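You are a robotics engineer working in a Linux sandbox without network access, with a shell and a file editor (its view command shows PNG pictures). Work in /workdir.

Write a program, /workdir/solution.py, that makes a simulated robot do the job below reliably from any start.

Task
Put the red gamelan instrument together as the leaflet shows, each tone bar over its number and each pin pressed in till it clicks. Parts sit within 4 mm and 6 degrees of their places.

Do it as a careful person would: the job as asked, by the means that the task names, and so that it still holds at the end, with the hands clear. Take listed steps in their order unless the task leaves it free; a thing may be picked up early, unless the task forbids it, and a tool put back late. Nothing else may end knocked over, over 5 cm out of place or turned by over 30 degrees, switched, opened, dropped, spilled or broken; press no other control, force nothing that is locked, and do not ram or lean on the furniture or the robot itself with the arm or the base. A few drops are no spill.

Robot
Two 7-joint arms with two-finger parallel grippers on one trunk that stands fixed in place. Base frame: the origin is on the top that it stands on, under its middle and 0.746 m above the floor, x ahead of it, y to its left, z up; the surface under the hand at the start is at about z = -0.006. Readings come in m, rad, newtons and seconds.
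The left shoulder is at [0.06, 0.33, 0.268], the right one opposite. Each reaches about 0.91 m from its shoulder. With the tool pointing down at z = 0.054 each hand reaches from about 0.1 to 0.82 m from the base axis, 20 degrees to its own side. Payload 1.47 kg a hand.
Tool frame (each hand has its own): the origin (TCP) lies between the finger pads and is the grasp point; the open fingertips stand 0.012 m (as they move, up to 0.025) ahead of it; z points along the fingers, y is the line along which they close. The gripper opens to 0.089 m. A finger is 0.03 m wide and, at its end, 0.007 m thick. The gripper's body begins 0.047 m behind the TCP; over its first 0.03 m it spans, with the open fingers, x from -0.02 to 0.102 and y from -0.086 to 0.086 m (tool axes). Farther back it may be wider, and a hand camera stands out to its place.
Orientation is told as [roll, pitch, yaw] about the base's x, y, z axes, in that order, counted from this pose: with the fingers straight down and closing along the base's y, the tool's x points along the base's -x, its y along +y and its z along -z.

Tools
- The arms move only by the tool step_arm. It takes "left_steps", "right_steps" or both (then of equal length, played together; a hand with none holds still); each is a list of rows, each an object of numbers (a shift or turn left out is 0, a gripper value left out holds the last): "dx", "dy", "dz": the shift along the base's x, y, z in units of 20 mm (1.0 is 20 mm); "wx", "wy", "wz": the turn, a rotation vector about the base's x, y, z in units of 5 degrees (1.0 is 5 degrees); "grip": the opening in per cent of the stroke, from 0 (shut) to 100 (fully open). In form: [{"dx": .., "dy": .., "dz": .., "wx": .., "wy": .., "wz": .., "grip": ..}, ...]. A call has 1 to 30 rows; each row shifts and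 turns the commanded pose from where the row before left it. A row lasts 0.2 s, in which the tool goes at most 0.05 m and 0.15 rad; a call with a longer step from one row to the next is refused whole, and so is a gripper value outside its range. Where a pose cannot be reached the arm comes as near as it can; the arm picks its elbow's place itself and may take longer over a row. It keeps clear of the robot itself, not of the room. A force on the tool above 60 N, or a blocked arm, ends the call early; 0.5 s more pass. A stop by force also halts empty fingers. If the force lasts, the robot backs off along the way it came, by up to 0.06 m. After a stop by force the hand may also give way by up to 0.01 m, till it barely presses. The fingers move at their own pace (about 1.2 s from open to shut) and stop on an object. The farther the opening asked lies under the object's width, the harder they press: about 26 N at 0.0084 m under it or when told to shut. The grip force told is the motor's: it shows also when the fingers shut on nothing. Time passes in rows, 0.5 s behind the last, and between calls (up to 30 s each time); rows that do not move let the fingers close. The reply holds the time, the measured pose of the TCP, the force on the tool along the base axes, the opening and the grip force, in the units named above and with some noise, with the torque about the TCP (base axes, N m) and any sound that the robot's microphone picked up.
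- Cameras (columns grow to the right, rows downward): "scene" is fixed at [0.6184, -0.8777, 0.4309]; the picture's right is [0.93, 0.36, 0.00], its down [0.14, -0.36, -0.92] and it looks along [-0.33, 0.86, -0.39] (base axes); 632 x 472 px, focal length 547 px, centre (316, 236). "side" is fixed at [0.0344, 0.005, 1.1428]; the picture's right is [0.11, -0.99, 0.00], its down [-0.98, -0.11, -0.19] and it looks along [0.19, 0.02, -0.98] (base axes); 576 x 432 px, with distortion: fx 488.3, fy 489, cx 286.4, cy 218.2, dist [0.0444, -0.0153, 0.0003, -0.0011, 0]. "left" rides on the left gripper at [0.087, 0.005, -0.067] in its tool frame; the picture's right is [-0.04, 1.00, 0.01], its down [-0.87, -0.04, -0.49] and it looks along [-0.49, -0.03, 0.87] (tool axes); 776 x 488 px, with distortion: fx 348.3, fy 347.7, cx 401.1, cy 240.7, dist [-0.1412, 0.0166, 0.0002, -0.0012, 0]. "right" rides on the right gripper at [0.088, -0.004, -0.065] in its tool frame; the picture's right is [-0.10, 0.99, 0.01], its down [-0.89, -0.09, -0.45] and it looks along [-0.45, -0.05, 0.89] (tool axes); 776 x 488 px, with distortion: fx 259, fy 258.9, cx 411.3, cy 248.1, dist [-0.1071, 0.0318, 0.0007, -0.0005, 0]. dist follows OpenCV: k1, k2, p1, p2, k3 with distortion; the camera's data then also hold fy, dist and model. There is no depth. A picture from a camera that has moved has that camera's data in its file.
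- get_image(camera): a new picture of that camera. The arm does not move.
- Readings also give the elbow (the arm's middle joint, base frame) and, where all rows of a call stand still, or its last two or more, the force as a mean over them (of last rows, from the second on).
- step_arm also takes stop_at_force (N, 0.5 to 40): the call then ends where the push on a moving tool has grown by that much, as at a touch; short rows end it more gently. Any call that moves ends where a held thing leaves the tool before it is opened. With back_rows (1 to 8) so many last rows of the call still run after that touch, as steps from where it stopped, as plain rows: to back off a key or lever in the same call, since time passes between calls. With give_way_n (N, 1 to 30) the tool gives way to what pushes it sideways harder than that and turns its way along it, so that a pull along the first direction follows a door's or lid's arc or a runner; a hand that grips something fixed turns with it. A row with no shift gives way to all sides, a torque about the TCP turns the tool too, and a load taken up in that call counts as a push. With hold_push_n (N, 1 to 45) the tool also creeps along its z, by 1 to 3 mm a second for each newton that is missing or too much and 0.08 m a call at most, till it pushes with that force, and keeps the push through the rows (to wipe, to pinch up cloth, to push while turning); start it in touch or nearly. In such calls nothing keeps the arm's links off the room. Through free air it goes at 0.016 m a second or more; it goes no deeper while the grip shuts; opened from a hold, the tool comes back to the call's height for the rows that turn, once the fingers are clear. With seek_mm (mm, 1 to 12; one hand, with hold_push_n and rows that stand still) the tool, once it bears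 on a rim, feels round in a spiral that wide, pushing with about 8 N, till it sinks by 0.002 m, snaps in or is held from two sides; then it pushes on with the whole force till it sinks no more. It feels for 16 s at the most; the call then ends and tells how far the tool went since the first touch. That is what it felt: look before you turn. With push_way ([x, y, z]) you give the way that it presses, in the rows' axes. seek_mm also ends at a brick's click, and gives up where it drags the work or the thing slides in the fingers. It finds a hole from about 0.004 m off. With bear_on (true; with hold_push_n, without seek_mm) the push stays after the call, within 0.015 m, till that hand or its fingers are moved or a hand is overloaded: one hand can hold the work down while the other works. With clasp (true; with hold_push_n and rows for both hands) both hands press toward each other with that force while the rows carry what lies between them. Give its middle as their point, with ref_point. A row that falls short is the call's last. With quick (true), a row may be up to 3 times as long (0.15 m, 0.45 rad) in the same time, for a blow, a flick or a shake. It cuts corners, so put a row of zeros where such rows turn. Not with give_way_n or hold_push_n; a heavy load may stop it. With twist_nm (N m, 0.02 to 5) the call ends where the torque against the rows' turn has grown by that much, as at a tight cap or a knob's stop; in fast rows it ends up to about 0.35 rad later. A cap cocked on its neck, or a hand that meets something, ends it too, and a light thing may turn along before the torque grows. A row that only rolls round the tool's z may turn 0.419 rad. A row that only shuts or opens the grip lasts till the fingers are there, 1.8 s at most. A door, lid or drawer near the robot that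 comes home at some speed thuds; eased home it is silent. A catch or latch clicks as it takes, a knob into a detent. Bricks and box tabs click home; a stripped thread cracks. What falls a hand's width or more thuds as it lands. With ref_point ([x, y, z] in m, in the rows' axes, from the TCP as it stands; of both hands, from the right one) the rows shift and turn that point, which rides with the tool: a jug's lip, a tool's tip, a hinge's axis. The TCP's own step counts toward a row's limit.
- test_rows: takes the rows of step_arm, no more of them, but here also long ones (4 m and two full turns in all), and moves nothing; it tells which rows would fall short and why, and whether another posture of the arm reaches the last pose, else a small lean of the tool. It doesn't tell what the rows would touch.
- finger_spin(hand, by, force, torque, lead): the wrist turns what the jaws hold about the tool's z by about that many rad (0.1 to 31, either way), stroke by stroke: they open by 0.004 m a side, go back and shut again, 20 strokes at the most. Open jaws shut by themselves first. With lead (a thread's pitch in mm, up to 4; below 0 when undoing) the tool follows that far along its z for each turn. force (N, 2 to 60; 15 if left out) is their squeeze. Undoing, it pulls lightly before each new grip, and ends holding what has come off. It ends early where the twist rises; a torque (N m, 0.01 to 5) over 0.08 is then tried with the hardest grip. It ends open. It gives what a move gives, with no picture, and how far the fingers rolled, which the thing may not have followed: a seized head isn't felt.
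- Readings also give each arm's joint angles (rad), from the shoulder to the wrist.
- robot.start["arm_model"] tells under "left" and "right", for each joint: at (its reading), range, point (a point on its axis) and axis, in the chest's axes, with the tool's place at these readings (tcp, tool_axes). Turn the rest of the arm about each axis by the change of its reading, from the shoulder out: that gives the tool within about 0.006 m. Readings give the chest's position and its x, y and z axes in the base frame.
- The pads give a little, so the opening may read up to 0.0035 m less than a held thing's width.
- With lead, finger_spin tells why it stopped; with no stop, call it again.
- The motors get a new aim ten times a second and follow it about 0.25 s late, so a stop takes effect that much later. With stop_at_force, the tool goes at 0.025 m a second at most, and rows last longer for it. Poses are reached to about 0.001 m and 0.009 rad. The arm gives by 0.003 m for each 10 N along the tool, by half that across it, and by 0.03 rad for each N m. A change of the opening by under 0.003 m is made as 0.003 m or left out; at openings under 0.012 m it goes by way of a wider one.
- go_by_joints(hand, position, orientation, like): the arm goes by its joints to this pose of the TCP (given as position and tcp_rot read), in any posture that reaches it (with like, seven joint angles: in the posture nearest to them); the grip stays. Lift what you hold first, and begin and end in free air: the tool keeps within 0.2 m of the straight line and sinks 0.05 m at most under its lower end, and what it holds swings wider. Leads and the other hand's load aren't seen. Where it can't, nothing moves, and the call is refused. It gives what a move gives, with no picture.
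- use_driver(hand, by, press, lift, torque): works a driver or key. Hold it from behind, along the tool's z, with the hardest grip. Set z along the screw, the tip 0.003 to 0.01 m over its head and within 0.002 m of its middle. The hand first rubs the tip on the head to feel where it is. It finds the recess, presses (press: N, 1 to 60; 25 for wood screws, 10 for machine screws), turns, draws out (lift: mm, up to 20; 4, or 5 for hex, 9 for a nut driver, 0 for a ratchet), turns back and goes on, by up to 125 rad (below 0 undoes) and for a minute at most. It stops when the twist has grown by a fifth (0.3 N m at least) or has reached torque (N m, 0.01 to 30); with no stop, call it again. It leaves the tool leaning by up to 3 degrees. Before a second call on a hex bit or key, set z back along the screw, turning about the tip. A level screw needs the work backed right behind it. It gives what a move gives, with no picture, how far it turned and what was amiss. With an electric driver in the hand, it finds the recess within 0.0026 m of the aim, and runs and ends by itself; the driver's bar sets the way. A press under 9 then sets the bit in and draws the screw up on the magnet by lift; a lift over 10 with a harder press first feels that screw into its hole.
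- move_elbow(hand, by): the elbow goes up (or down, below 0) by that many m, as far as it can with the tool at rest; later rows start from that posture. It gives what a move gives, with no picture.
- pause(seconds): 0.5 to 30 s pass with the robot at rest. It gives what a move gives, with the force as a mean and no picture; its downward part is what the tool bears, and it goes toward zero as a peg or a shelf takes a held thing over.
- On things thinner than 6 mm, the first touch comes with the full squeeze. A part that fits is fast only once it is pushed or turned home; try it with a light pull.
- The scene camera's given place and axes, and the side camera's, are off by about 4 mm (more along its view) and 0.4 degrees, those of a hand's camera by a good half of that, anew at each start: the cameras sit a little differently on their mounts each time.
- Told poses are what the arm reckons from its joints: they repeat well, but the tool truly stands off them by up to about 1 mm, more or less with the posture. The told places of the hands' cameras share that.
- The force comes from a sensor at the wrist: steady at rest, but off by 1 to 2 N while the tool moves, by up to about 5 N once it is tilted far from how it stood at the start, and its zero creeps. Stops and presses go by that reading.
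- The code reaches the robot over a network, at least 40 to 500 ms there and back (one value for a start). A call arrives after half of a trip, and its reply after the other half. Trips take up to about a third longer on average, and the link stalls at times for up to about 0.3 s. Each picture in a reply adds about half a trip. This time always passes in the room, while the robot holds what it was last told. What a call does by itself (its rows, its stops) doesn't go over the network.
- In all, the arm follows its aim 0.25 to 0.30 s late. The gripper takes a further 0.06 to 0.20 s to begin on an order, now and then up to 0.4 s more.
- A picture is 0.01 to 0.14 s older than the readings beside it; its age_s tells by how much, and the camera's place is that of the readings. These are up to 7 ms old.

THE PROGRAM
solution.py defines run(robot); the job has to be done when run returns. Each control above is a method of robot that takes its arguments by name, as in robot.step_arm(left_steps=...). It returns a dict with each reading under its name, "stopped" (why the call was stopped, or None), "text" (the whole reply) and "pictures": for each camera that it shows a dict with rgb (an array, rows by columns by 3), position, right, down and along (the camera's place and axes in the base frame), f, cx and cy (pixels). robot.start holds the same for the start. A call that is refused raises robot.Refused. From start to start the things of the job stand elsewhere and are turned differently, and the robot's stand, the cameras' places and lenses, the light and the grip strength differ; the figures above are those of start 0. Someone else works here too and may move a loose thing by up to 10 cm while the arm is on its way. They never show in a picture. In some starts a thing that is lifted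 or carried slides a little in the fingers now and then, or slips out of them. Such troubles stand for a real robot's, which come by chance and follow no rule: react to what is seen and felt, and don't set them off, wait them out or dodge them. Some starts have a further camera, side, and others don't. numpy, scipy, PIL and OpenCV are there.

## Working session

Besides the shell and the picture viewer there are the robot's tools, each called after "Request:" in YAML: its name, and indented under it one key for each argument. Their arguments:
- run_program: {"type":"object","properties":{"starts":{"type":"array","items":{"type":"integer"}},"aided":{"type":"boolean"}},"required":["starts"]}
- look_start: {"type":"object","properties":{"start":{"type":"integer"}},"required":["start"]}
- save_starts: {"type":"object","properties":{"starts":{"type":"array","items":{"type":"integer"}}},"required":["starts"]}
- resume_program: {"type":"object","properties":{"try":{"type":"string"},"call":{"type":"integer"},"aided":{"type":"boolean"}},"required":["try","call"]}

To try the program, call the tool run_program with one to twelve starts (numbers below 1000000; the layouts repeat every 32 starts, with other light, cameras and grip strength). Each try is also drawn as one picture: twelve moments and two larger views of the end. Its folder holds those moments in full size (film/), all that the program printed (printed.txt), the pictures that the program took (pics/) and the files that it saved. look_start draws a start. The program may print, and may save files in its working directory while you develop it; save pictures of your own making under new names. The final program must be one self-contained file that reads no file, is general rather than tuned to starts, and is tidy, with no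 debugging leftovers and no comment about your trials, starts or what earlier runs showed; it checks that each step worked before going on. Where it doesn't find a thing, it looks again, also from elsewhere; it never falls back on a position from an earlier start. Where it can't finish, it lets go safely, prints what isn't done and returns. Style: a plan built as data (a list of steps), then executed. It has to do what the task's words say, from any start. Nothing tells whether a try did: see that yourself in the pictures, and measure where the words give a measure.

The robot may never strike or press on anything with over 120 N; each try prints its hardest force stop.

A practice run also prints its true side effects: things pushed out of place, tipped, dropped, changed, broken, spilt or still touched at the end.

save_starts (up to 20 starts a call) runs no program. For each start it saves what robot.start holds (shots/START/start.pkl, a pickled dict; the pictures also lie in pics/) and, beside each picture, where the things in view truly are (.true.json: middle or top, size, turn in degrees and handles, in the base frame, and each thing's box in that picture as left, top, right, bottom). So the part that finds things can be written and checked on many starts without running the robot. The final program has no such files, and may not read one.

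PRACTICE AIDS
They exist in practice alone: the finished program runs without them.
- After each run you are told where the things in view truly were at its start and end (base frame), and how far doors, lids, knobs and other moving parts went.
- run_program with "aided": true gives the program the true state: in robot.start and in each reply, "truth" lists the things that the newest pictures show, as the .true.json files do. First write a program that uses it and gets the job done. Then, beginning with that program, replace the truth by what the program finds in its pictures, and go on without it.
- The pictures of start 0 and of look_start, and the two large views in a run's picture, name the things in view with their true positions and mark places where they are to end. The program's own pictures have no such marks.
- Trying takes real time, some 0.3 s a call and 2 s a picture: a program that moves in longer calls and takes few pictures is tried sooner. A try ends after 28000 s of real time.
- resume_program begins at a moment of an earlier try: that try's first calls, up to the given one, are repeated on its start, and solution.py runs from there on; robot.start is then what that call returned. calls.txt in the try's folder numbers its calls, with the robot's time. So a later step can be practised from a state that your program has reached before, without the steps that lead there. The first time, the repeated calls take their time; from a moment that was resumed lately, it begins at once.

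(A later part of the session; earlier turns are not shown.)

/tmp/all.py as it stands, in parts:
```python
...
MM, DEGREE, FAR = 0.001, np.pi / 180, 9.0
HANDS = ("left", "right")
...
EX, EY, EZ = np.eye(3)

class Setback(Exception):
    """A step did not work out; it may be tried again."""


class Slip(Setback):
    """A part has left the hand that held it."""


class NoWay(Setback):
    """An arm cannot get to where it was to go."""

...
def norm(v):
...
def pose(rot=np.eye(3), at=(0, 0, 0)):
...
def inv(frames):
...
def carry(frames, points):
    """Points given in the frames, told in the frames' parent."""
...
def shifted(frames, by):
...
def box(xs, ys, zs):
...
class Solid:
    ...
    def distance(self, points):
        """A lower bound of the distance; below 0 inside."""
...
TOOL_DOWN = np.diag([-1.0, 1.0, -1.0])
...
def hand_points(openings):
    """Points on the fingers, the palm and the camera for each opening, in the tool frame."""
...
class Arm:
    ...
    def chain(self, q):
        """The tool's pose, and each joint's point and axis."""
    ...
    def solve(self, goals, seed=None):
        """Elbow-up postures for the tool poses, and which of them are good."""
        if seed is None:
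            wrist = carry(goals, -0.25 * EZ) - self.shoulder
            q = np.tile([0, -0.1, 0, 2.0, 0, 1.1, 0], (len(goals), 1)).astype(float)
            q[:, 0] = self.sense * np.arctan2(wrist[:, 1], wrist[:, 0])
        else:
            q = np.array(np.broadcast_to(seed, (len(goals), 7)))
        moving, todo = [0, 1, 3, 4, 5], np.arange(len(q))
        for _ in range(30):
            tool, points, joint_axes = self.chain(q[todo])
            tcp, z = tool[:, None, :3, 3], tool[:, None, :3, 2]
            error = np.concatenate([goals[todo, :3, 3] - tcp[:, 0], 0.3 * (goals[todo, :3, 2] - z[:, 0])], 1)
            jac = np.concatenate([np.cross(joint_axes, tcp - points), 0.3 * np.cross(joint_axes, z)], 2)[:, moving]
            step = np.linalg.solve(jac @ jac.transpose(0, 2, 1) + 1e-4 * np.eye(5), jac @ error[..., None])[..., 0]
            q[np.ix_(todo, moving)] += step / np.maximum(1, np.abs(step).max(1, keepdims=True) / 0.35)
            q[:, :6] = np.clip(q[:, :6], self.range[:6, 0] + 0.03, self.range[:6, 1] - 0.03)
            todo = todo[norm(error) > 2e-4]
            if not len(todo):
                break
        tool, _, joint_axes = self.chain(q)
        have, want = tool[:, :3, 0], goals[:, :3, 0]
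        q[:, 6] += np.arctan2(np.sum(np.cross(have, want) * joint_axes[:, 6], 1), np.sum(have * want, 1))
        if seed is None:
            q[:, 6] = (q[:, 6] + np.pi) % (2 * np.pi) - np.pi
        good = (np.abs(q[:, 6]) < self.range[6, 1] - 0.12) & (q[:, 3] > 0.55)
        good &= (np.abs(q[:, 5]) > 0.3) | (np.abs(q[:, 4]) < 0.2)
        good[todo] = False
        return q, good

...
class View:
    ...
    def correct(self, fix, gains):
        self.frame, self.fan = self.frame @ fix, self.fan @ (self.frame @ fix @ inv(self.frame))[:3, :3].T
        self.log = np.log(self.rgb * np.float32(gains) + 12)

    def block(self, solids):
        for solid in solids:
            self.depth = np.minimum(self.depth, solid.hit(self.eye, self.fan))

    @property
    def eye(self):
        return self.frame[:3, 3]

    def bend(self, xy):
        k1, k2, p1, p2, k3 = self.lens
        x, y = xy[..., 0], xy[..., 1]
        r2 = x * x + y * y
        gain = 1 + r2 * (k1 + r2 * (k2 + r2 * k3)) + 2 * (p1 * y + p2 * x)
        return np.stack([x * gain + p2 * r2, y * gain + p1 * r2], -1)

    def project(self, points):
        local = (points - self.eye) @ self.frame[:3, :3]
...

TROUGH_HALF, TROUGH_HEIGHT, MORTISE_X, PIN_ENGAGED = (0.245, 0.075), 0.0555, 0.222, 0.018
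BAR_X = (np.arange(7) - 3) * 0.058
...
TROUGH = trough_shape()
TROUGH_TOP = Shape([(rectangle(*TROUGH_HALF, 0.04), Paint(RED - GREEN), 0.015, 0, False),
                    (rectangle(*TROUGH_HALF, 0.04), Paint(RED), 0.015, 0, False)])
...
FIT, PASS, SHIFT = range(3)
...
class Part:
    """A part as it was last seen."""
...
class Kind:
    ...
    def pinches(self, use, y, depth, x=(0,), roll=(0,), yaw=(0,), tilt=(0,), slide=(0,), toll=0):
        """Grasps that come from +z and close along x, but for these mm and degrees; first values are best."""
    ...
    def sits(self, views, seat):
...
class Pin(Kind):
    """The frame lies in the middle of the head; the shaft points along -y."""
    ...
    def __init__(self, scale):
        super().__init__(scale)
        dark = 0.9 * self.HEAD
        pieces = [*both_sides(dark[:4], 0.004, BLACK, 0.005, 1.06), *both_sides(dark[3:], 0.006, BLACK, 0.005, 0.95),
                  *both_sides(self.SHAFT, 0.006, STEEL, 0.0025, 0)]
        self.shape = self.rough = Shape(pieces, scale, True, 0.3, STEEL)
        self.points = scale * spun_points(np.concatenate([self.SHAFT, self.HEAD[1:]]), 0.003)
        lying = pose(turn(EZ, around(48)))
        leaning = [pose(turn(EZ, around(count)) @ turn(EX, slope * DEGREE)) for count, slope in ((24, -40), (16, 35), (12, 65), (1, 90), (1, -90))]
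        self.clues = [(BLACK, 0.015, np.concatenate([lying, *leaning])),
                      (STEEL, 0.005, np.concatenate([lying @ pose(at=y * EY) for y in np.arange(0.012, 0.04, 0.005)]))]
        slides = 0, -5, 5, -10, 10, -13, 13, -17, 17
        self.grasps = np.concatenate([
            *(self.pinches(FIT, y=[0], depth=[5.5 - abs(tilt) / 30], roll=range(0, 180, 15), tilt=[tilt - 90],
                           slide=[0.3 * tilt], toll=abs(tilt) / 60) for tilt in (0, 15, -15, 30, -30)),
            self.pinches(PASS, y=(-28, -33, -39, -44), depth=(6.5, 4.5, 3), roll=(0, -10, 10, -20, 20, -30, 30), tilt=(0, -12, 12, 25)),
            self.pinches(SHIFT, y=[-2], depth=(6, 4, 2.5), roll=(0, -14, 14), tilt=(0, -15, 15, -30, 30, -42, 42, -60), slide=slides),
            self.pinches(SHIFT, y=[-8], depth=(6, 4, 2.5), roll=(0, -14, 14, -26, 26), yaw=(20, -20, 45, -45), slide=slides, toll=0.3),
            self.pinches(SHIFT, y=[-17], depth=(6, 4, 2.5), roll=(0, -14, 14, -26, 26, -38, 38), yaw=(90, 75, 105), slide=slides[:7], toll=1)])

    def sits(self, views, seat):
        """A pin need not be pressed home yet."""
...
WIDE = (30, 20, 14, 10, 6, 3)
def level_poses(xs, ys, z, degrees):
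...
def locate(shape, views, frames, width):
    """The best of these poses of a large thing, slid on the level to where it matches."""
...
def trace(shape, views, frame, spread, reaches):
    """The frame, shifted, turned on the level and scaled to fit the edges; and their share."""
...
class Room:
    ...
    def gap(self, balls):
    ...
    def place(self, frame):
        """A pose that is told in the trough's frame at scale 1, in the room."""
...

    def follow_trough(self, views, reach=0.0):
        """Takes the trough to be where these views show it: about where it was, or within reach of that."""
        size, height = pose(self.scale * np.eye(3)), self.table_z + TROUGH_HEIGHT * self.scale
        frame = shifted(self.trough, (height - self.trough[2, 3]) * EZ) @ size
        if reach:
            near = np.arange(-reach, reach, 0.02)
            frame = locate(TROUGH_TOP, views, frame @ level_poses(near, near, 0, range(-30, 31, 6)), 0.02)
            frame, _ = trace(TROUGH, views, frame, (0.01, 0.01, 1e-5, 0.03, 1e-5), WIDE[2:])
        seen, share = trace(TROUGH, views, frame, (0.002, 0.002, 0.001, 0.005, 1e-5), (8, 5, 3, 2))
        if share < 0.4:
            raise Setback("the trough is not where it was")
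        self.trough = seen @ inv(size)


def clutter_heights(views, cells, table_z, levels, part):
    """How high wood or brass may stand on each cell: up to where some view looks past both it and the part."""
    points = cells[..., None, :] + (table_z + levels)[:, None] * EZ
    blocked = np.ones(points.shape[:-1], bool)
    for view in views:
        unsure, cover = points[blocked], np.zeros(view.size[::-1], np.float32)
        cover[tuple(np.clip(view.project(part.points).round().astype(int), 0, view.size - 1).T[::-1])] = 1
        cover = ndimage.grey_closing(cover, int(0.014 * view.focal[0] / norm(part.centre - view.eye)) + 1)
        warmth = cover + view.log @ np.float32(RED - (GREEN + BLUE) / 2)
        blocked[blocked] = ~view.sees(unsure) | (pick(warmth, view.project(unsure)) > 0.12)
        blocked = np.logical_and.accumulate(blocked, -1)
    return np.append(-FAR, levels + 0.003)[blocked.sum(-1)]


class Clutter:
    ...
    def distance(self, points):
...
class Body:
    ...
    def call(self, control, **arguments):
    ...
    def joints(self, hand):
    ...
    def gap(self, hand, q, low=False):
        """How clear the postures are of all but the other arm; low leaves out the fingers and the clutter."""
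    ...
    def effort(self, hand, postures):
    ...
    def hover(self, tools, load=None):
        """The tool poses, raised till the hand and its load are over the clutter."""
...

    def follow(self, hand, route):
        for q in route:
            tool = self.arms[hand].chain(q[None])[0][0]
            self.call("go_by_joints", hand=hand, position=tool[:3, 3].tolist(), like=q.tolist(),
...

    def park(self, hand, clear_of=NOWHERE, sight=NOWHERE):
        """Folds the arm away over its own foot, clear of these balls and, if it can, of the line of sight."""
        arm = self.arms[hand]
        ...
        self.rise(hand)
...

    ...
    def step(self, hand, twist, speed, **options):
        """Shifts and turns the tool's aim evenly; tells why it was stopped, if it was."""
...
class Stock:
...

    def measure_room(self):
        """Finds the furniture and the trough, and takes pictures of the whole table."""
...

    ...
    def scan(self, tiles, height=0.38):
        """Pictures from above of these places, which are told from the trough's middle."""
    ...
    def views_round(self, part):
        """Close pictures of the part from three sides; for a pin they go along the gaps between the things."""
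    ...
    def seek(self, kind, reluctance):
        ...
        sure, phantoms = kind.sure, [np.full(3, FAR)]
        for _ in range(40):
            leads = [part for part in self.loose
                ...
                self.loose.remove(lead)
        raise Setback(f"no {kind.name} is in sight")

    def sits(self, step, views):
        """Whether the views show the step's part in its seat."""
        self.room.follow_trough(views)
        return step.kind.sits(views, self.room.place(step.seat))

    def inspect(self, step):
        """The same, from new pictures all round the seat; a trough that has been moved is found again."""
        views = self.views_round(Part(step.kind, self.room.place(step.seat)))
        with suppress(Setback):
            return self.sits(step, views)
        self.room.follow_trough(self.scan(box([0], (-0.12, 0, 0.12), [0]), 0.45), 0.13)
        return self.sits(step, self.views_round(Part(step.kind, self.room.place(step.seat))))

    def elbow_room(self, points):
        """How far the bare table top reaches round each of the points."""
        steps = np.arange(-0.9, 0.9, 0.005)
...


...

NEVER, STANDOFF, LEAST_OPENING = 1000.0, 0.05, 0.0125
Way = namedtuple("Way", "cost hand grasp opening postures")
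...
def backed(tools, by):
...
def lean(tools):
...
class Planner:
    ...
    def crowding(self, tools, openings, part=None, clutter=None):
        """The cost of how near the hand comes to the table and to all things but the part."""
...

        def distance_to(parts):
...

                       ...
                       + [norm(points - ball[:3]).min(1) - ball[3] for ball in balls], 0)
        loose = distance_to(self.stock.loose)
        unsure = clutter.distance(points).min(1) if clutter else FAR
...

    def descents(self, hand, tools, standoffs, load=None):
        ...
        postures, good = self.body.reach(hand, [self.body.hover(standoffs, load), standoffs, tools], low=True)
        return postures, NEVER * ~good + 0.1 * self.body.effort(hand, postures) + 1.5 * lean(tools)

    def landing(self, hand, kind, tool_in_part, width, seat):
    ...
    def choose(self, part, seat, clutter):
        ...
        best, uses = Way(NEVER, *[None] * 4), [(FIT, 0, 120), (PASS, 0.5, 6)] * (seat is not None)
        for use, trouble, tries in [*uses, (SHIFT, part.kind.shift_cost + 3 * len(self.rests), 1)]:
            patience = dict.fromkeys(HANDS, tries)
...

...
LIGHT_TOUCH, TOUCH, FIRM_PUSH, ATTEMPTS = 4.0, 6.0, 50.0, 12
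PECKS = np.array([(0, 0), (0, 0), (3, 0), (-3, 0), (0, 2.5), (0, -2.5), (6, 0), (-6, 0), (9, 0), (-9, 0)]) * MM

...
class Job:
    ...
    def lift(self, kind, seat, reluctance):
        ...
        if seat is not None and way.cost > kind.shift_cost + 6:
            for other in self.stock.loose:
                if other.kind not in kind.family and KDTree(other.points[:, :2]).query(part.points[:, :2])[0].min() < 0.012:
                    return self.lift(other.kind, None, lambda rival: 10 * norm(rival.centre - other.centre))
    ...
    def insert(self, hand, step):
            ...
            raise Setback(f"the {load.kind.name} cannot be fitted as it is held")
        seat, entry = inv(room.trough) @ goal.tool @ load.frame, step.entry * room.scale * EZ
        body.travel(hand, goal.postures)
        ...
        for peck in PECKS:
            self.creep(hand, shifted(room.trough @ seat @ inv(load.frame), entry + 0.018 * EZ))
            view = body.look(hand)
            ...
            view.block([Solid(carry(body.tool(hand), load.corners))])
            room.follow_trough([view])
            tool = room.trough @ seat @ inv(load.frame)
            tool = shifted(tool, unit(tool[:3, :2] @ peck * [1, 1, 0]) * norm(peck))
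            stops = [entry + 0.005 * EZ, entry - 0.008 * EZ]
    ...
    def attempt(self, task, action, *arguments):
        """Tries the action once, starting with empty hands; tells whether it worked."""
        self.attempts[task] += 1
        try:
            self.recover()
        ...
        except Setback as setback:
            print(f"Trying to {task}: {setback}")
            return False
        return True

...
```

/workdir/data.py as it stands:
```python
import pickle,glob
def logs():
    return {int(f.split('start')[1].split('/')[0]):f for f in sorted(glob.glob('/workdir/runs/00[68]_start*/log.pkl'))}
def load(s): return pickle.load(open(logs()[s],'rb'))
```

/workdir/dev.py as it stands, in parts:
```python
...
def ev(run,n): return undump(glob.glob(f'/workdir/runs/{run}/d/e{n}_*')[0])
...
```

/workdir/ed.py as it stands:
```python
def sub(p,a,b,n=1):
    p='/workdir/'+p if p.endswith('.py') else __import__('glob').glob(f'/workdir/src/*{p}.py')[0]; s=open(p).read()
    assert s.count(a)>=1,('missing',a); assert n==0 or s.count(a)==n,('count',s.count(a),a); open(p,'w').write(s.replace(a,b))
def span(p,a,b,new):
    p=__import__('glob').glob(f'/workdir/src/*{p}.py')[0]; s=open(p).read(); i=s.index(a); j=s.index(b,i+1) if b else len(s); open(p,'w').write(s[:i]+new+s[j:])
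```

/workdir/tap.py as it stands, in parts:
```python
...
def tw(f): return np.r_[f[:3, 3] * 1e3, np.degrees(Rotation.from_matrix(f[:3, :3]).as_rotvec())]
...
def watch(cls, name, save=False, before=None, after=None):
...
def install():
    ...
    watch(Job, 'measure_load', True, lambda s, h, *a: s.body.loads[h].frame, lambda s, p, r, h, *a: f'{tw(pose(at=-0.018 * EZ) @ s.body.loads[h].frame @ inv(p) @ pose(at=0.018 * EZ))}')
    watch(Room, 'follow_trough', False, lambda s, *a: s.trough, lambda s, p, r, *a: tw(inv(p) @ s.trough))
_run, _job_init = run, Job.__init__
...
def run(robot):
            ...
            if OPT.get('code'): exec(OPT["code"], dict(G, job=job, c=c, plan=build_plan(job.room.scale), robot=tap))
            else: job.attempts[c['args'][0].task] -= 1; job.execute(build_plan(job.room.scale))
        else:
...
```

```bash
cd /workdir && cat > /tmp/e.py <<'E'
from ed import *
sub('trough','0.0555, 0.222, 0.018','0.0555, 0.222, 0.0135')
span('room','    def follow_trough','\n\ndef clutter_heights','''    def trough_drift(self, views, reach=0.0):
        """The move that takes the trough to where these views show it: about where it was, or within reach of that."""
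        frame = known = self.trough @ pose(self.scale * np.eye(3))
        if reach:
            near = np.arange(-reach, reach, 0.02)
            frame = locate(TROUGH_TOP, views, frame @ level_poses(near, near, 0, range(-30, 31, 6)), 0.02)
            frame, _ = trace(TROUGH, views, frame, (0.01, 0.01, 1e-5, 0.03, 1e-5), WIDE[2:])
        seen, share = trace(TROUGH, views, frame, (0.002, 0.002, 1e-5, 0.005, 1e-5), (8, 5, 3, 2))
        if share < 0.4:
            raise Setback("the trough is not where it was")
        return seen @ inv(known)

    def follow_trough(self, views, reach=0.0):
        """Takes over the trough's place from several views, if it has moved by more than they may err."""
        moved = self.trough_drift(views, reach) @ self.trough
        if norm(carry(moved - self.trough, TROUGH.middles)).max() > 0.0015:
            self.trough = moved
''')
sub('stock','''        self.room.follow_trough(views)
        return step.kind.sits(views, self.room.place(step.seat))
''','''        return step.kind.sits(views, self.room.trough_drift(views) @ self.room.place(step.seat))
''')
span('stock','        views = self.views_round(Part(step.kind, self.room.place(step.seat)))\n        with suppress','\n    def elbow_room','''        views = self.views_round(Part(step.kind, self.room.place(step.seat)))
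        try:
            self.room.follow_trough(views)
        except Setback:
            self.room.follow_trough(self.scan(box([0], (-0.12, 0, 0.12), [0]), 0.45), 0.13)
            views = self.views_round(Part(step.kind, self.room.place(step.seat)))
        return self.sits(step, views)
''')
sub('stock','''    def measure_room(self):''','''    @property
    def believed(self):
        return [part for part in self.loose if part.score > part.kind.sure - 0.04]

    def measure_room(self):''')
sub('stock','for _ in range(40):','for _ in range(30):')
sub('stock','raise Setback(f"no {kind.name} is in sight")','raise Missing(f"no {kind.name} is in sight")')
sub('geometry','''class Setback(Exception):
    """A step did not work out; it may be tried again."""

''','''class Setback(Exception):
    """A step did not work out; it may be tried again. This uses up so many of its attempts."""
    attempts = 1


class Missing(Setback):
    """A part was not found anywhere on the table."""
    attempts = 4

''')
sub('job','''        self.attempts[task] += 1
        try:''','''        try:''')
sub('job','''            print(f"Trying to {task}: {setback}")
''','''            print(f"Trying to {task}: {setback}")
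            self.attempts[task] += setback.attempts
''')
sub('job','''PECKS = np.array([(0, 0), (0, 0), (3, 0), (-3, 0), (0, 2.5), (0, -2.5), (6, 0), (-6, 0), (9, 0), (-9, 0)]) * MM''',
'''PECKS = np.array([(0, 0), (0, 0), (3, 0), (-3, 0), (1.5, 2.7), (-1.5, -2.7), (-1.5, 2.7), (1.5, -2.7), (6, 0), (-6, 0), (9, 0), (-9, 0)]) * MM''')
sub('job','''            room.follow_trough([view])
            tool = room.trough @ seat @ inv(load.frame)
''','''            seen = room.trough_drift([view]) @ seat
            if norm(seen[:3, 3] - seat[:3, 3]) > 0.005:
                raise Setback("the trough has moved")
            tool = (seen if isinstance(load.kind, Bar) else seat) @ inv(load.frame)
''')
sub('job','seat, entry = inv(room.trough) @ goal.tool @ load.frame,','seat, entry = goal.tool @ load.frame,')
sub('job','shifted(room.trough @ seat @ inv(load.frame), entry + 0.018 * EZ)','shifted(seat @ inv(load.frame), entry + 0.018 * EZ)')
sub('job','            for other in self.stock.loose:\n','            for other in self.stock.believed:\n')
sub('planner','loose = distance_to(self.stock.loose)','loose = distance_to(self.stock.believed)')
sub('planner','''        for use, trouble, tries in [*uses, (SHIFT, part.kind.shift_cost + 3 * len(self.rests), 1)]:''',
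'''        shifts = len(self.rests) * any(norm(rest - part.centre) < 0.09 for rest in self.rests)
        for use, trouble, tries in [*uses, (SHIFT, part.kind.shift_cost + 3 * shifts, 1)]:''')
sub('planner','''        return postures, NEVER * ~good + 0.1 * self.body.effort(hand, postures) + 1.5 * lean(tools)
''','''        span = np.min([norm(tools[:, :2, 3] - arm.shoulder[:2]) for arm in self.body.arms.values()], 0)
        strain = 500 * np.maximum(COLUMN_BERTH - span, 0) + 4 * np.maximum(np.abs(postures[:, -1, 6]) - 2.4, 0)
        return postures, NEVER * ~good + 0.1 * self.body.effort(hand, postures) + 1.5 * lean(tools) + strain
''')
sub('planner','NEVER, STANDOFF, LEAST_OPENING = 1000.0, 0.05, 0.0125','NEVER, STANDOFF, LEAST_OPENING, COLUMN_BERTH = 1000.0, 0.05, 0.0125, 0.115')
span('body','    def follow(self','\n    def park','''    def swing(self, hand, q):
        tool = self.arms[hand].chain(q[None])[0][0]
        self.call("go_by_joints", hand=hand, position=tool[:3, 3].tolist(), like=q.tolist(),
                  orientation=Rotation.from_matrix(tool[:3, :3] @ TOOL_DOWN).as_euler("xyz").tolist())
        if self.now["stopped"]:
            raise Setback(f"the {hand} arm was stopped: {self.now['stopped']}")

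    def follow(self, hand, route):
        """Goes from posture to posture; a leg that the robot refuses is tried in two halves."""
        for q in route:
            try:
                self.swing(hand, q)
            except NoWay:
                self.swing(hand, (self.joints(hand) + q) / 2)
                self.swing(hand, q)
''')
sub('kinds','''tilt=(0, -12, 12, 25)),
''','''tilt=(0, -12, 12, 25)),
            *(self.pinches(PASS, y=(-35, -40), depth=[6.5 / np.cos(tilt * DEGREE)], roll=(0, -15, 15), tilt=[tilt],
                           slide=(-15.5, 15.5), toll=2) for tilt in (25, 35, 44)),
            self.pinches(PASS, y=[-36], depth=(12, 6), roll=range(0, 360, 30), tilt=(45, 65, 90), toll=1),
''')
sub('kinds','''slide=slides[:7], toll=1)])
''','''slide=slides[:7], toll=1)])
        self.grasps = self.grasps[(self.grasps["use"] != PASS) | (self.grasps["width"] < 0.008)]
''')
sub('tap.py',"job.attempts[c['args'][0].task] -= 1; ","")
sub('tap.py',"    watch(Room, 'follow_trough',","    watch(Room, 'trough_drift', False, None, lambda s, p, r, *a: tw(inv(s.trough) @ r @ s.trough))\n    watch(Room, 'follow_trough',")
E
PYTHONPATH=. python3 /tmp/e.py && cat > /tmp/a.py <<'E'
from dev import *
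p=Pin(1.0); g=p.grasps[p.grasps['use']==PASS]; print(len(g))
for t in (25,35,44):
  for s in (-15.5,15.5):
    G=p.pinches(PASS,y=(-35,-40),depth=[6.5/np.cos(t*DEGREE)],tilt=[t],slide=[s])
    for x in G[:len(G)//2]:
        P=carry(x['tool'],hand_points(np.array([0.0125]))[0]); print(t,s,'w',round(x['width']*1e3,1),'tcp',x['tool'][:3,3]*1e3,'z',x['tool'][:3,2],'lowest',P[P[:,2].argmin()]*1e3)
E
./py /tmp/a.py; sed -i "s/grep -v 'follow_trough  ->/grep -v 'trough_drift  ->/" evl
```

```text
880
25 -15.5 w 5.0 tcp [  0.    -56.462   9.348] z [ 0.     0.423 -0.906] lowest [  6.25  -59.931 -19.888]
25 -15.5 w 3.1 tcp [  0.    -61.41    9.238] z [ 0.     0.423 -0.906] lowest [  6.25  -64.879 -19.998]
25 15.5 w 10.6 tcp [ -0.    -28.476  22.686] z [ 0.     0.423 -0.906] lowest [  6.25  -31.946  -6.55 ]
25 15.5 w 10.6 tcp [ -0.    -33.476  22.686] z [ 0.     0.423 -0.906] lowest [  6.25  -36.946  -6.55 ]
35 -15.5 w 5.0 tcp [  0.    -57.321   4.855] z [ 0.     0.574 -0.819] lowest [  6.25  -55.661 -24.54 ]
35 -15.5 w 3.5 tcp [  0.    -62.268   4.779] z [ 0.     0.574 -0.819] lowest [  6.25  -60.608 -24.616]
35 15.5 w 5.0 tcp [  0.    -31.927  22.635] z [ 0.     0.574 -0.819] lowest [  6.25  -30.267  -6.759]
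35 15.5 w 5.0 tcp [  0.    -36.927  22.635] z [ 0.     0.574 -0.819] lowest [  6.25  -35.267  -6.759]
44 -15.5 w 5.0 tcp [  0.    -57.041   0.511] z [ 0.     0.695 -0.719] lowest [  6.25  -50.803 -28.262]
44 -15.5 w 3.5 tcp [  0.    -61.977   0.445] z [ 0.     0.695 -0.719] lowest [  6.25  -55.739 -28.328]
44 15.5 w 5.0 tcp [  0.    -34.741  22.045] z [ 0.     0.695 -0.719] lowest [  6.25  -28.503  -6.728]
44 15.5 w 5.0 tcp [  0.    -39.741  22.045] z [ 0.     0.695 -0.719] lowest [  6.25  -33.503  -6.728]
```

```bash
cd /workdir && cat > /tmp/e.py <<'E'
from ed import *
sub('kinds','slide=(-15.5, 15.5), toll=2) for tilt in (25, 35, 44)),','slide=[15.5], toll=2) for tilt in (35, 44)),')
E
PYTHONPATH=. python3 /tmp/e.py && ./py exp/why.py 018_start12:118 018_start24:94 018_start0:125 126 && python3 build.py until=2400 && python3 -m pyflakes solution.py | head
```

```text
018_start12:118 <pin [395.947 162.277   6.267] 0.93> -> Way(8.1 right use 2 c 1.3 w 47 o 59) 3.6s
     Way(12.3 left use 1 c 0.5 w 5 o 12) seated 1.6 fix 1.7 foot 195.8 loose 11.6 clut -5.5 floor 2.5 lean 0
     Way(2.6 right use 2 c 1.3 w 47 o 59) seated 6.8 fix 7.4 foot 139.5 loose 0.1 clut 1.1 floor 3.4 lean 0
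018_start24:94 <pin [158.247 309.624   3.014] 0.94> -> Way(23.7 left use 2 c 1.7 w 14 o 20) 1.3s
     Way(18.2 left use 2 c 1.7 w 14 o 20) seated 3.2 fix 1.8 foot 2.1 loose 97.7 clut 8.8 floor 0.8 lean 44
018_start0:125 <pin [419.399  46.381  13.337] 0.79> -> Way(19.3 left use 2 c 1.7 w 15 o 27) 1.5s
     Way(13.8 left use 2 c 1.7 w 15 o 27) seated 4.7 fix 7.2 foot 258.1 loose 3.3 clut -16.0 floor 1.5 lean 11
126 <pin [416.395  50.593   2.468] 0.74> -> Way(10.0 left use 2 c 1.3 w 53 o 65) 2.1s
     Way(4.5 left use 2 c 1.3 w 53 o 65) seated 0.6 fix 0.7 foot 225.3 loose 0.6 clut 7.1 floor 4.0 lean 0
1989 lines
python3.13: No module named pyflakes
```

View /workdir/v/a.png

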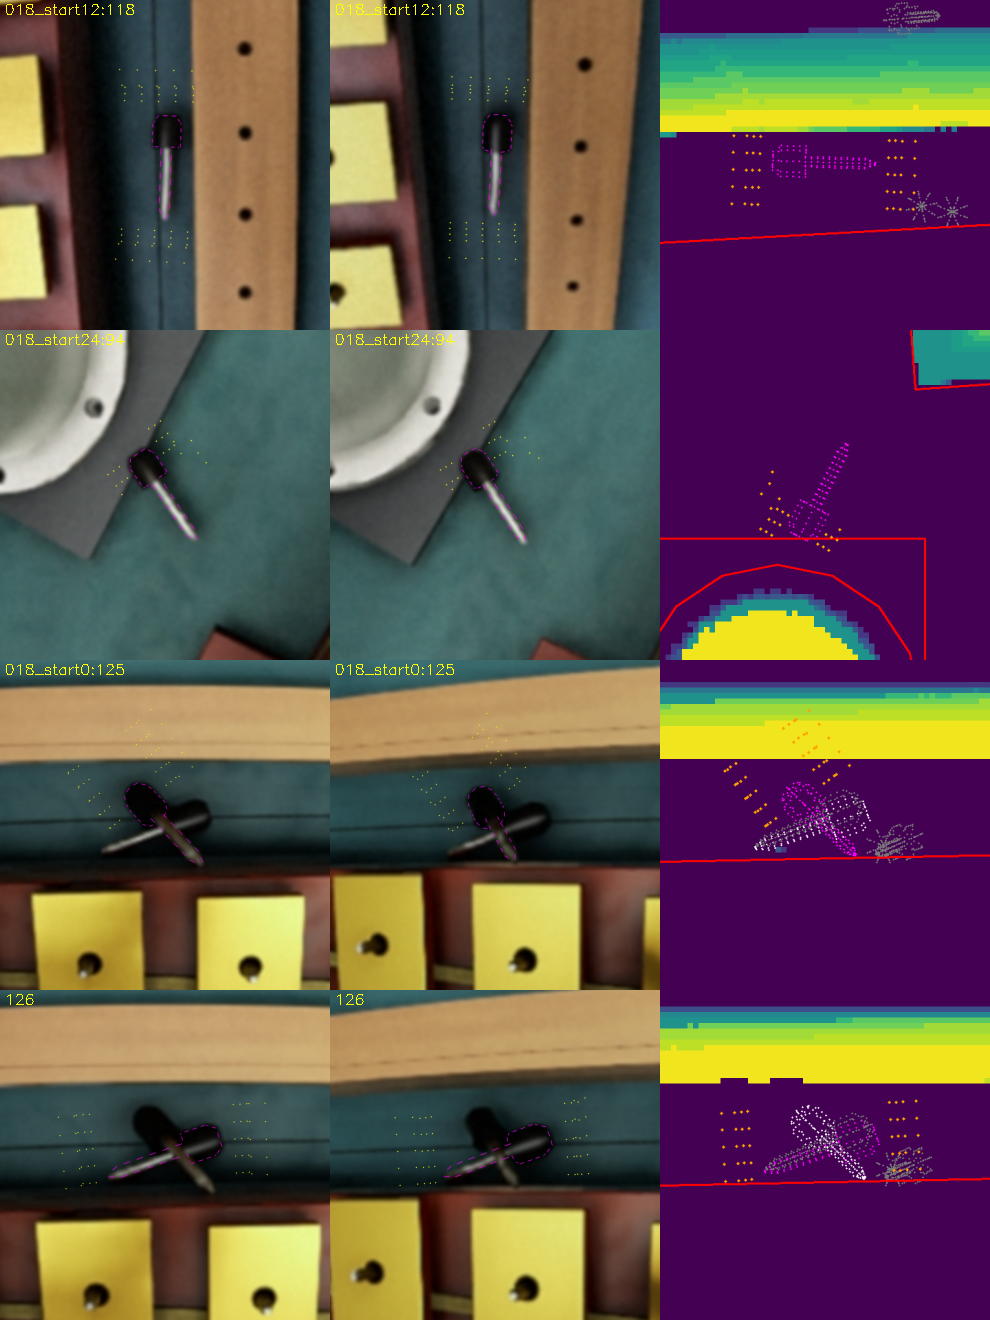

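```bash
cd /workdir && cat > /tmp/a.py <<'E'
from dev import *
c=ev('018_start24',94); job=c['job']; part,seat,cl=c['args'][:3]; pl=job.planner; body=job.body
g=part.kind.grasps[part.kind.grasps['use']==PASS]; T=part.frame@g['tool']; k=(lean(T)<0.8)&(lean(T)>0.55); g,T=g[k],T[k]
cr=pl.crowding(T,np.full(len(T),0.0125),part,cl)
for j in np.flatnonzero(cr<NEVER):
    print(round(float(np.degrees(lean(T[j])))),T[j,:3,3]*1e3,T[j,:3,0].round(1),round(cr[j],1),end=' ')
    for h in HANDS:
        st=[body.hover(backed(T[j:j+1],STANDOFF)),backed(T[j:j+1],STANDOFF),T[j:j+1]]; q=None; print('|',h[0],end=' ')
        for i,s in enumerate(st):
            q,ok=body.arms[h].solve(s,q); print(int(ok[0]),round(float(body.gap(h,q,i>0)[0]*1e3)),end='; ')
    print()
E
./py /tmp/a.py
```

```text
(no output)
```

```bash
cd /workdir && cat > /tmp/a.py <<'E'
from dev import *
c=ev('018_start24',94); job=c['job']; part,seat,cl=c['args'][:3]; pl=job.planner; body=job.body
print(job.room.table_z, job.room.scale, part.frame)
g=part.kind.grasps[part.kind.grasps['use']==PASS]; T=part.frame@g['tool']; k=(lean(T)<0.8)&(lean(T)>0.55); g,T=g[k],T[k]
print(len(g))
for j in range(len(g)):
    P=carry(T[j],hand_points(np.array([0.0125]))[0])
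    print(round(float(np.degrees(lean(T[j])))),T[j,:3,3]*1e3,T[j,:3,0].round(1),'floor',round((P[:,2].min()-job.room.table_z)*1e3,1),'fix',round(min(s.distance(P).min() for s in job.room.fixtures)*1e3,1),'foot',round(min(s.distance(P).min() for a in body.arms.values() for s in a.foot)*1e3,1))
E
./py /tmp/a.py | head -40
```

```text
-0.004040805203011526 0.9406186892577674 [[ 0.457 -0.89   0.     0.145]
 [ 0.89   0.457 -0.     0.317]
 [ 0.     0.     1.     0.003]
 [ 0.     0.     0.     1.   ]]
212
32 [172.512 295.827  18.825] [-0.9  0.3  0.4] floor -8.8 fix 20.9 foot 10.8
32 [177.771 306.065  18.825] [-0.7  0.5  0.4] floor -8.8 fix 6.2 foot 11.0
32 [160.577 298.215  18.747] [-0.8  0.5 -0.2] floor -7.3 fix 24.8 foot 5.2
32 [167.447 294.687  18.747] [-0.9  0.4  0.2] floor -7.3 fix 26.0 foot 9.1
38 [171.299 293.458  17.591] [-0.9  0.2  0.4] floor -9.8 fix 18.8 foot 11.0
32 [168.877 314.375  18.747] [-0.9  0.4 -0.2] floor -7.3 fix 25.1 foot 11.7
32 [175.747 310.847  18.747] [-0.8  0.5  0.2] floor -7.3 fix 12.0 foot 10.8
38 [178.99  308.432  17.591] [-0.7  0.6  0.4] floor -9.8 fix 4.3 foot 11.5
32 [172.953 294.946  20.427] [-0.9  0.3  0.4] floor -7.2 fix 20.0 foot 11.2
32 [178.744 306.221  20.427] [-0.7  0.5  0.4] floor -7.2 fix 5.2 foot 12.0
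32 [159.809 297.576  20.34 ] [-0.8  0.5 -0.2] floor -5.7 fix 25.1 foot 4.4
32 [167.375 293.69   20.34 ] [-0.9  0.4  0.2] floor -5.7 fix 26.1 foot 9.3
38 [171.617 292.337  19.068] [-0.9  0.2  0.4] floor -8.3 fix 20.2 foot 11.3
32 [168.95  315.373  20.34 ] [-0.9  0.4 -0.2] floor -5.7 fix 24.9 foot 11.8
32 [176.516 311.487  20.34 ] [-0.8  0.5  0.2] floor -5.7 fix 11.2 foot 11.6
38 [180.086 308.827  19.068] [-0.7  0.6  0.4] floor -8.3 fix 3.1 foot 12.5
32 [173.284 294.284  21.629] [-0.9  0.3  0.4] floor -6.0 fix 19.3 foot 11.5
32 [179.475 306.338  21.629] [-0.7  0.5  0.4] floor -6.0 fix 4.4 foot 12.7
32 [159.233 297.096  21.536] [-0.8  0.5 -0.2] floor -4.5 fix 24.9 foot 5.2
32 [167.32  292.942  21.536] [-0.9  0.4  0.2] floor -4.5 fix 25.9 foot 9.2
38 [171.855 291.496  20.175] [-0.9  0.2  0.4] floor -7.2 fix 21.1 foot 11.5
32 [169.004 316.12   21.536] [-0.9  0.4 -0.2] floor -4.5 fix 24.8 foot 11.9
32 [177.092 311.966  21.536] [-0.8  0.5  0.2] floor -4.5 fix 10.6 foot 12.2
38 [180.909 309.123  20.175] [-0.7  0.6  0.4] floor -7.2 fix 2.3 foot 13.4
32 [176.696 293.679  18.825] [-0.9  0.3  0.4] floor -8.8 fix 18.0 foot 15.0
32 [181.954 303.917  18.825] [-0.7  0.5  0.4] floor -8.8 fix 2.1 foot 15.2
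32 [164.761 296.067  18.747] [-0.8  0.5 -0.2] floor -7.3 fix 21.0 foot 9.3
32 [171.631 292.538  18.747] [-0.9  0.4  0.2] floor -7.3 fix 22.0 foot 13.2
38 [175.483 291.31   17.591] [-0.9  0.2  0.4] floor -9.8 fix 17.5 foot 15.1
32 [173.061 312.227  18.747] [-0.9  0.4 -0.2] floor -7.3 fix 21.1 foot 14.1
32 [179.931 308.698  18.747] [-0.8  0.5  0.2] floor -7.3 fix 8.0 foot 15.0
38 [183.173 306.283  17.591] [-0.7  0.6  0.4] floor -9.8 fix 0.2 foot 15.6
32 [177.136 292.797  20.427] [-0.9  0.3  0.4] floor -7.2 fix 17.6 foot 15.4
32 [182.928 304.072  20.427] [-0.7  0.5  0.4] floor -7.2 fix 1.2 foot 16.1
32 [163.992 295.427  20.34 ] [-0.8  0.5 -0.2] floor -5.7 fix 21.6 foot 8.6
```

```bash
cd /workdir && ./py /tmp/a.py | awk '{for(i=1;i<=NF;i++) if($i=="floor" && $(i+1)>-2.5) print}' | head -30
```

```text
35 [172.188 302.463  25.493] [-0.7  0.4  0.6] floor 0.1 fix 11.8 foot 11.1
35 [176.372 300.315  25.493] [-0.7  0.4  0.6] floor 0.1 fix 7.7 foot 12.9
35 [172.188 302.463  25.493] [ 0.7 -0.4 -0.6] floor 0.1 fix -32.3 foot 11.1
35 [176.372 300.315  25.493] [ 0.7 -0.4 -0.6] floor 0.1 fix -32.3 foot 12.9
44 [174.699 301.174  24.793] [-0.6  0.3  0.7] floor 0.1 fix -2.8 foot 11.6
44 [178.882 299.025  24.793] [-0.6  0.3  0.7] floor 0.1 fix -2.8 foot 15.8
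```

```bash
cd /workdir && cat > /tmp/e.py <<'E'
from ed import *
sub('kinds','depth=[6.5 / np.cos(tilt * DEGREE)], roll=(0, -15, 15)','depth=np.array([6, 4.5]) / np.cos(tilt * DEGREE), roll=(0, -12, 12)')
E
PYTHONPATH=. python3 /tmp/e.py && ./py exp/why.py 018_start24:94 && python3 build.py until=2400
```

```text
018_start24:94 <pin [158.247 309.624   3.014] 0.94> -> Way(23.7 left use 2 c 1.7 w 14 o 20) 3.0s
     Way(18.2 left use 2 c 1.7 w 14 o 20) seated 3.2 fix 1.8 foot 2.1 loose 97.7 clut 8.8 floor 0.8 lean 44
1989 lines
```

```bash
cd /workdir && cat > /tmp/a.py <<'E'
from dev import *
c=ev('018_start24',94); job=c['job']; part,seat,cl=c['args'][:3]; pl=job.planner; body=job.body
g=part.kind.grasps[part.kind.grasps['use']==PASS]; T=part.frame@g['tool']; k=(lean(T)<0.8); g,T=g[k],T[k]
cr=pl.crowding(T,np.full(len(T),0.0125),part,cl)
for j in np.flatnonzero((cr<NEVER)&((lean(T)>0.5)|(lean(T)<0.01))):
    print(round(float(np.degrees(lean(T[j])))),(T[j,:3,3]*1e3).round(),T[j,:3,0].round(1),round(cr[j],1),end=' ')
    for h in HANDS:
        st=[body.hover(backed(T[j:j+1],STANDOFF)),backed(T[j:j+1],STANDOFF),T[j:j+1]]; q=None; print('|',h[0],end=' ')
        for i,s in enumerate(st):
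            q,ok=body.arms[h].solve(s,q); print(int(ok[0]),round(float(body.gap(h,q,i>0)[0]*1e3)),end='; ')
        if h=='left': print(q[0].round(1),end='')
    print()
print(body.arms['left'].range.T)
E
./py /tmp/a.py | tail -22
```

```text
0 [172. 302.  22.] [ 0.9 -0.5 -0. ] 2.4 | l 1 -22; 0 -40; 0 -50; [ 0.2 -2.   0.   3.1  0.   1.9 -0.2]| r 1 -76; 1 -58; 1 -64; 
0 [172. 302.  23.] [ 0.9 -0.5 -0. ] 3.0 | l 1 -22; 0 -40; 0 -49; [ 0.2 -2.   0.   3.1  0.   1.9 -0.2]| r 1 -76; 1 -58; 1 -64; 
0 [172. 302.  25.] [ 0.9 -0.5 -0. ] 3.5 | l 1 -22; 0 -39; 0 -49; [ 0.2 -2.   0.   3.1  0.   1.9 -0.2]| r 1 -76; 1 -59; 1 -64; 
0 [177. 300.  22.] [ 0.9 -0.5 -0. ] 0.2 | l 1 -17; 0 -36; 0 -46; [ 0.3 -2.   0.   3.1  0.   1.9 -0.2]| r 1 -71; 1 -53; 1 -59; 
0 [177. 300.  23.] [ 0.9 -0.5 -0. ] 0.2 | l 1 -17; 0 -35; 0 -45; [ 0.3 -2.   0.   3.1  0.   1.9 -0.2]| r 1 -71; 1 -53; 1 -59; 
0 [177. 300.  25.] [ 0.9 -0.5 -0. ] 0.2 | l 1 -17; 0 -35; 0 -45; [ 0.3 -2.   0.   3.1  0.   1.9 -0.2]| r 1 -71; 1 -53; 1 -59; 
0 [182. 298.  22.] [ 0.9 -0.5 -0. ] 0.0 | l 1 -13; 0 -32; 0 -42; [ 0.3 -2.   0.   3.1  0.   1.8 -0.2]| r 1 -67; 1 -48; 1 -54; 
0 [182. 298.  23.] [ 0.9 -0.5 -0. ] 0.0 | l 1 -13; 0 -32; 0 -42; [ 0.3 -2.   0.   3.1  0.   1.8 -0.2]| r 1 -67; 1 -48; 1 -54; 
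0 [182. 298.  25.] [ 0.9 -0.5 -0. ] 0.0 | l 1 -13; 0 -32; 0 -41; [ 0.3 -2.   0.   3.1  0.   1.8 -0.2]| r 1 -67; 1 -49; 1 -54; 
35 [172. 302.  26.] [-0.7  0.4  0.6] 0.1 | l 0 20; 0 27; 0 -1; [ 0.4 -0.2  0.   3.  -0.1  1.   3.1]| r 1 -32; 1 -10; 1 -1; 
35 [173. 302.  27.] [-0.7  0.4  0.6] 0.1 | l 0 20; 0 27; 0 0; [ 0.4 -0.2  0.   3.  -0.1  1.   3.1]| r 1 -31; 1 -10; 1 -2; 
35 [177. 300.  26.] [-0.7  0.4  0.6] 0.5 | l 0 20; 0 31; 0 4; [ 0.4 -0.2  0.   2.9 -0.1  1.   3.1]| r 1 -28; 1 -7; 1 1; 
35 [178. 300.  27.] [-0.7  0.4  0.6] 0.4 | l 0 20; 0 32; 0 4; [ 0.4 -0.2  0.   2.9 -0.1  1.   3.1]| r 1 -27; 1 -7; 1 1; 
44 [176. 300.  27.] [-0.6  0.3  0.7] 6.6 | l 0 21; 0 56; 0 21; [ 0.4  0.   0.   2.8 -0.1  1.1  3.1]| r 1 -3; 1 15; 1 10; 
44 [180. 298.  27.] [-0.6  0.3  0.7] 6.4 | l 0 21; 0 57; 0 21; [ 0.4  0.   0.   2.8 -0.1  1.1  3.1]| r 1 2; 1 19; 1 13; 
[[-3.054 -2.025 -3.054 -0.052 -3.054 -1.658 -3.054]
 [ 3.054  2.059  3.054  3.159  3.054  3.107  3.054]]
```

```bash
cd /workdir && cat > /tmp/e.py <<'E'
from ed import *
span('kinds','            *(self.pinches(PASS, y=(-35, -40)','            self.pinches(PASS, y=[-36]','''            *(self.pinches(use, y=(-35, -40), depth=np.array([6, 4.5]) / np.cos(tilt * DEGREE), yaw=yaws, tilt=[tilt], slide=[15.5], toll=2)
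              for tilt in (35, 44) for use, yaws in ((PASS, [0]), (SHIFT, (20, -20, 40, -40)))),
''')
E
PYTHONPATH=. python3 /tmp/e.py && ./py exp/why.py 018_start24:94 && python3 build.py until=2400
```

```text
018_start24:94 <pin [158.247 309.624   3.014] 0.94> -> Way(13.1 left use 2 c 2.3 w 27 o 33) 2.0s
     Way(7.6 left use 2 c 2.3 w 27 o 33) seated 4.7 fix 3.5 foot 5.0 loose 85.0 clut 0.0 floor 1.1 lean 35
1989 lines
```

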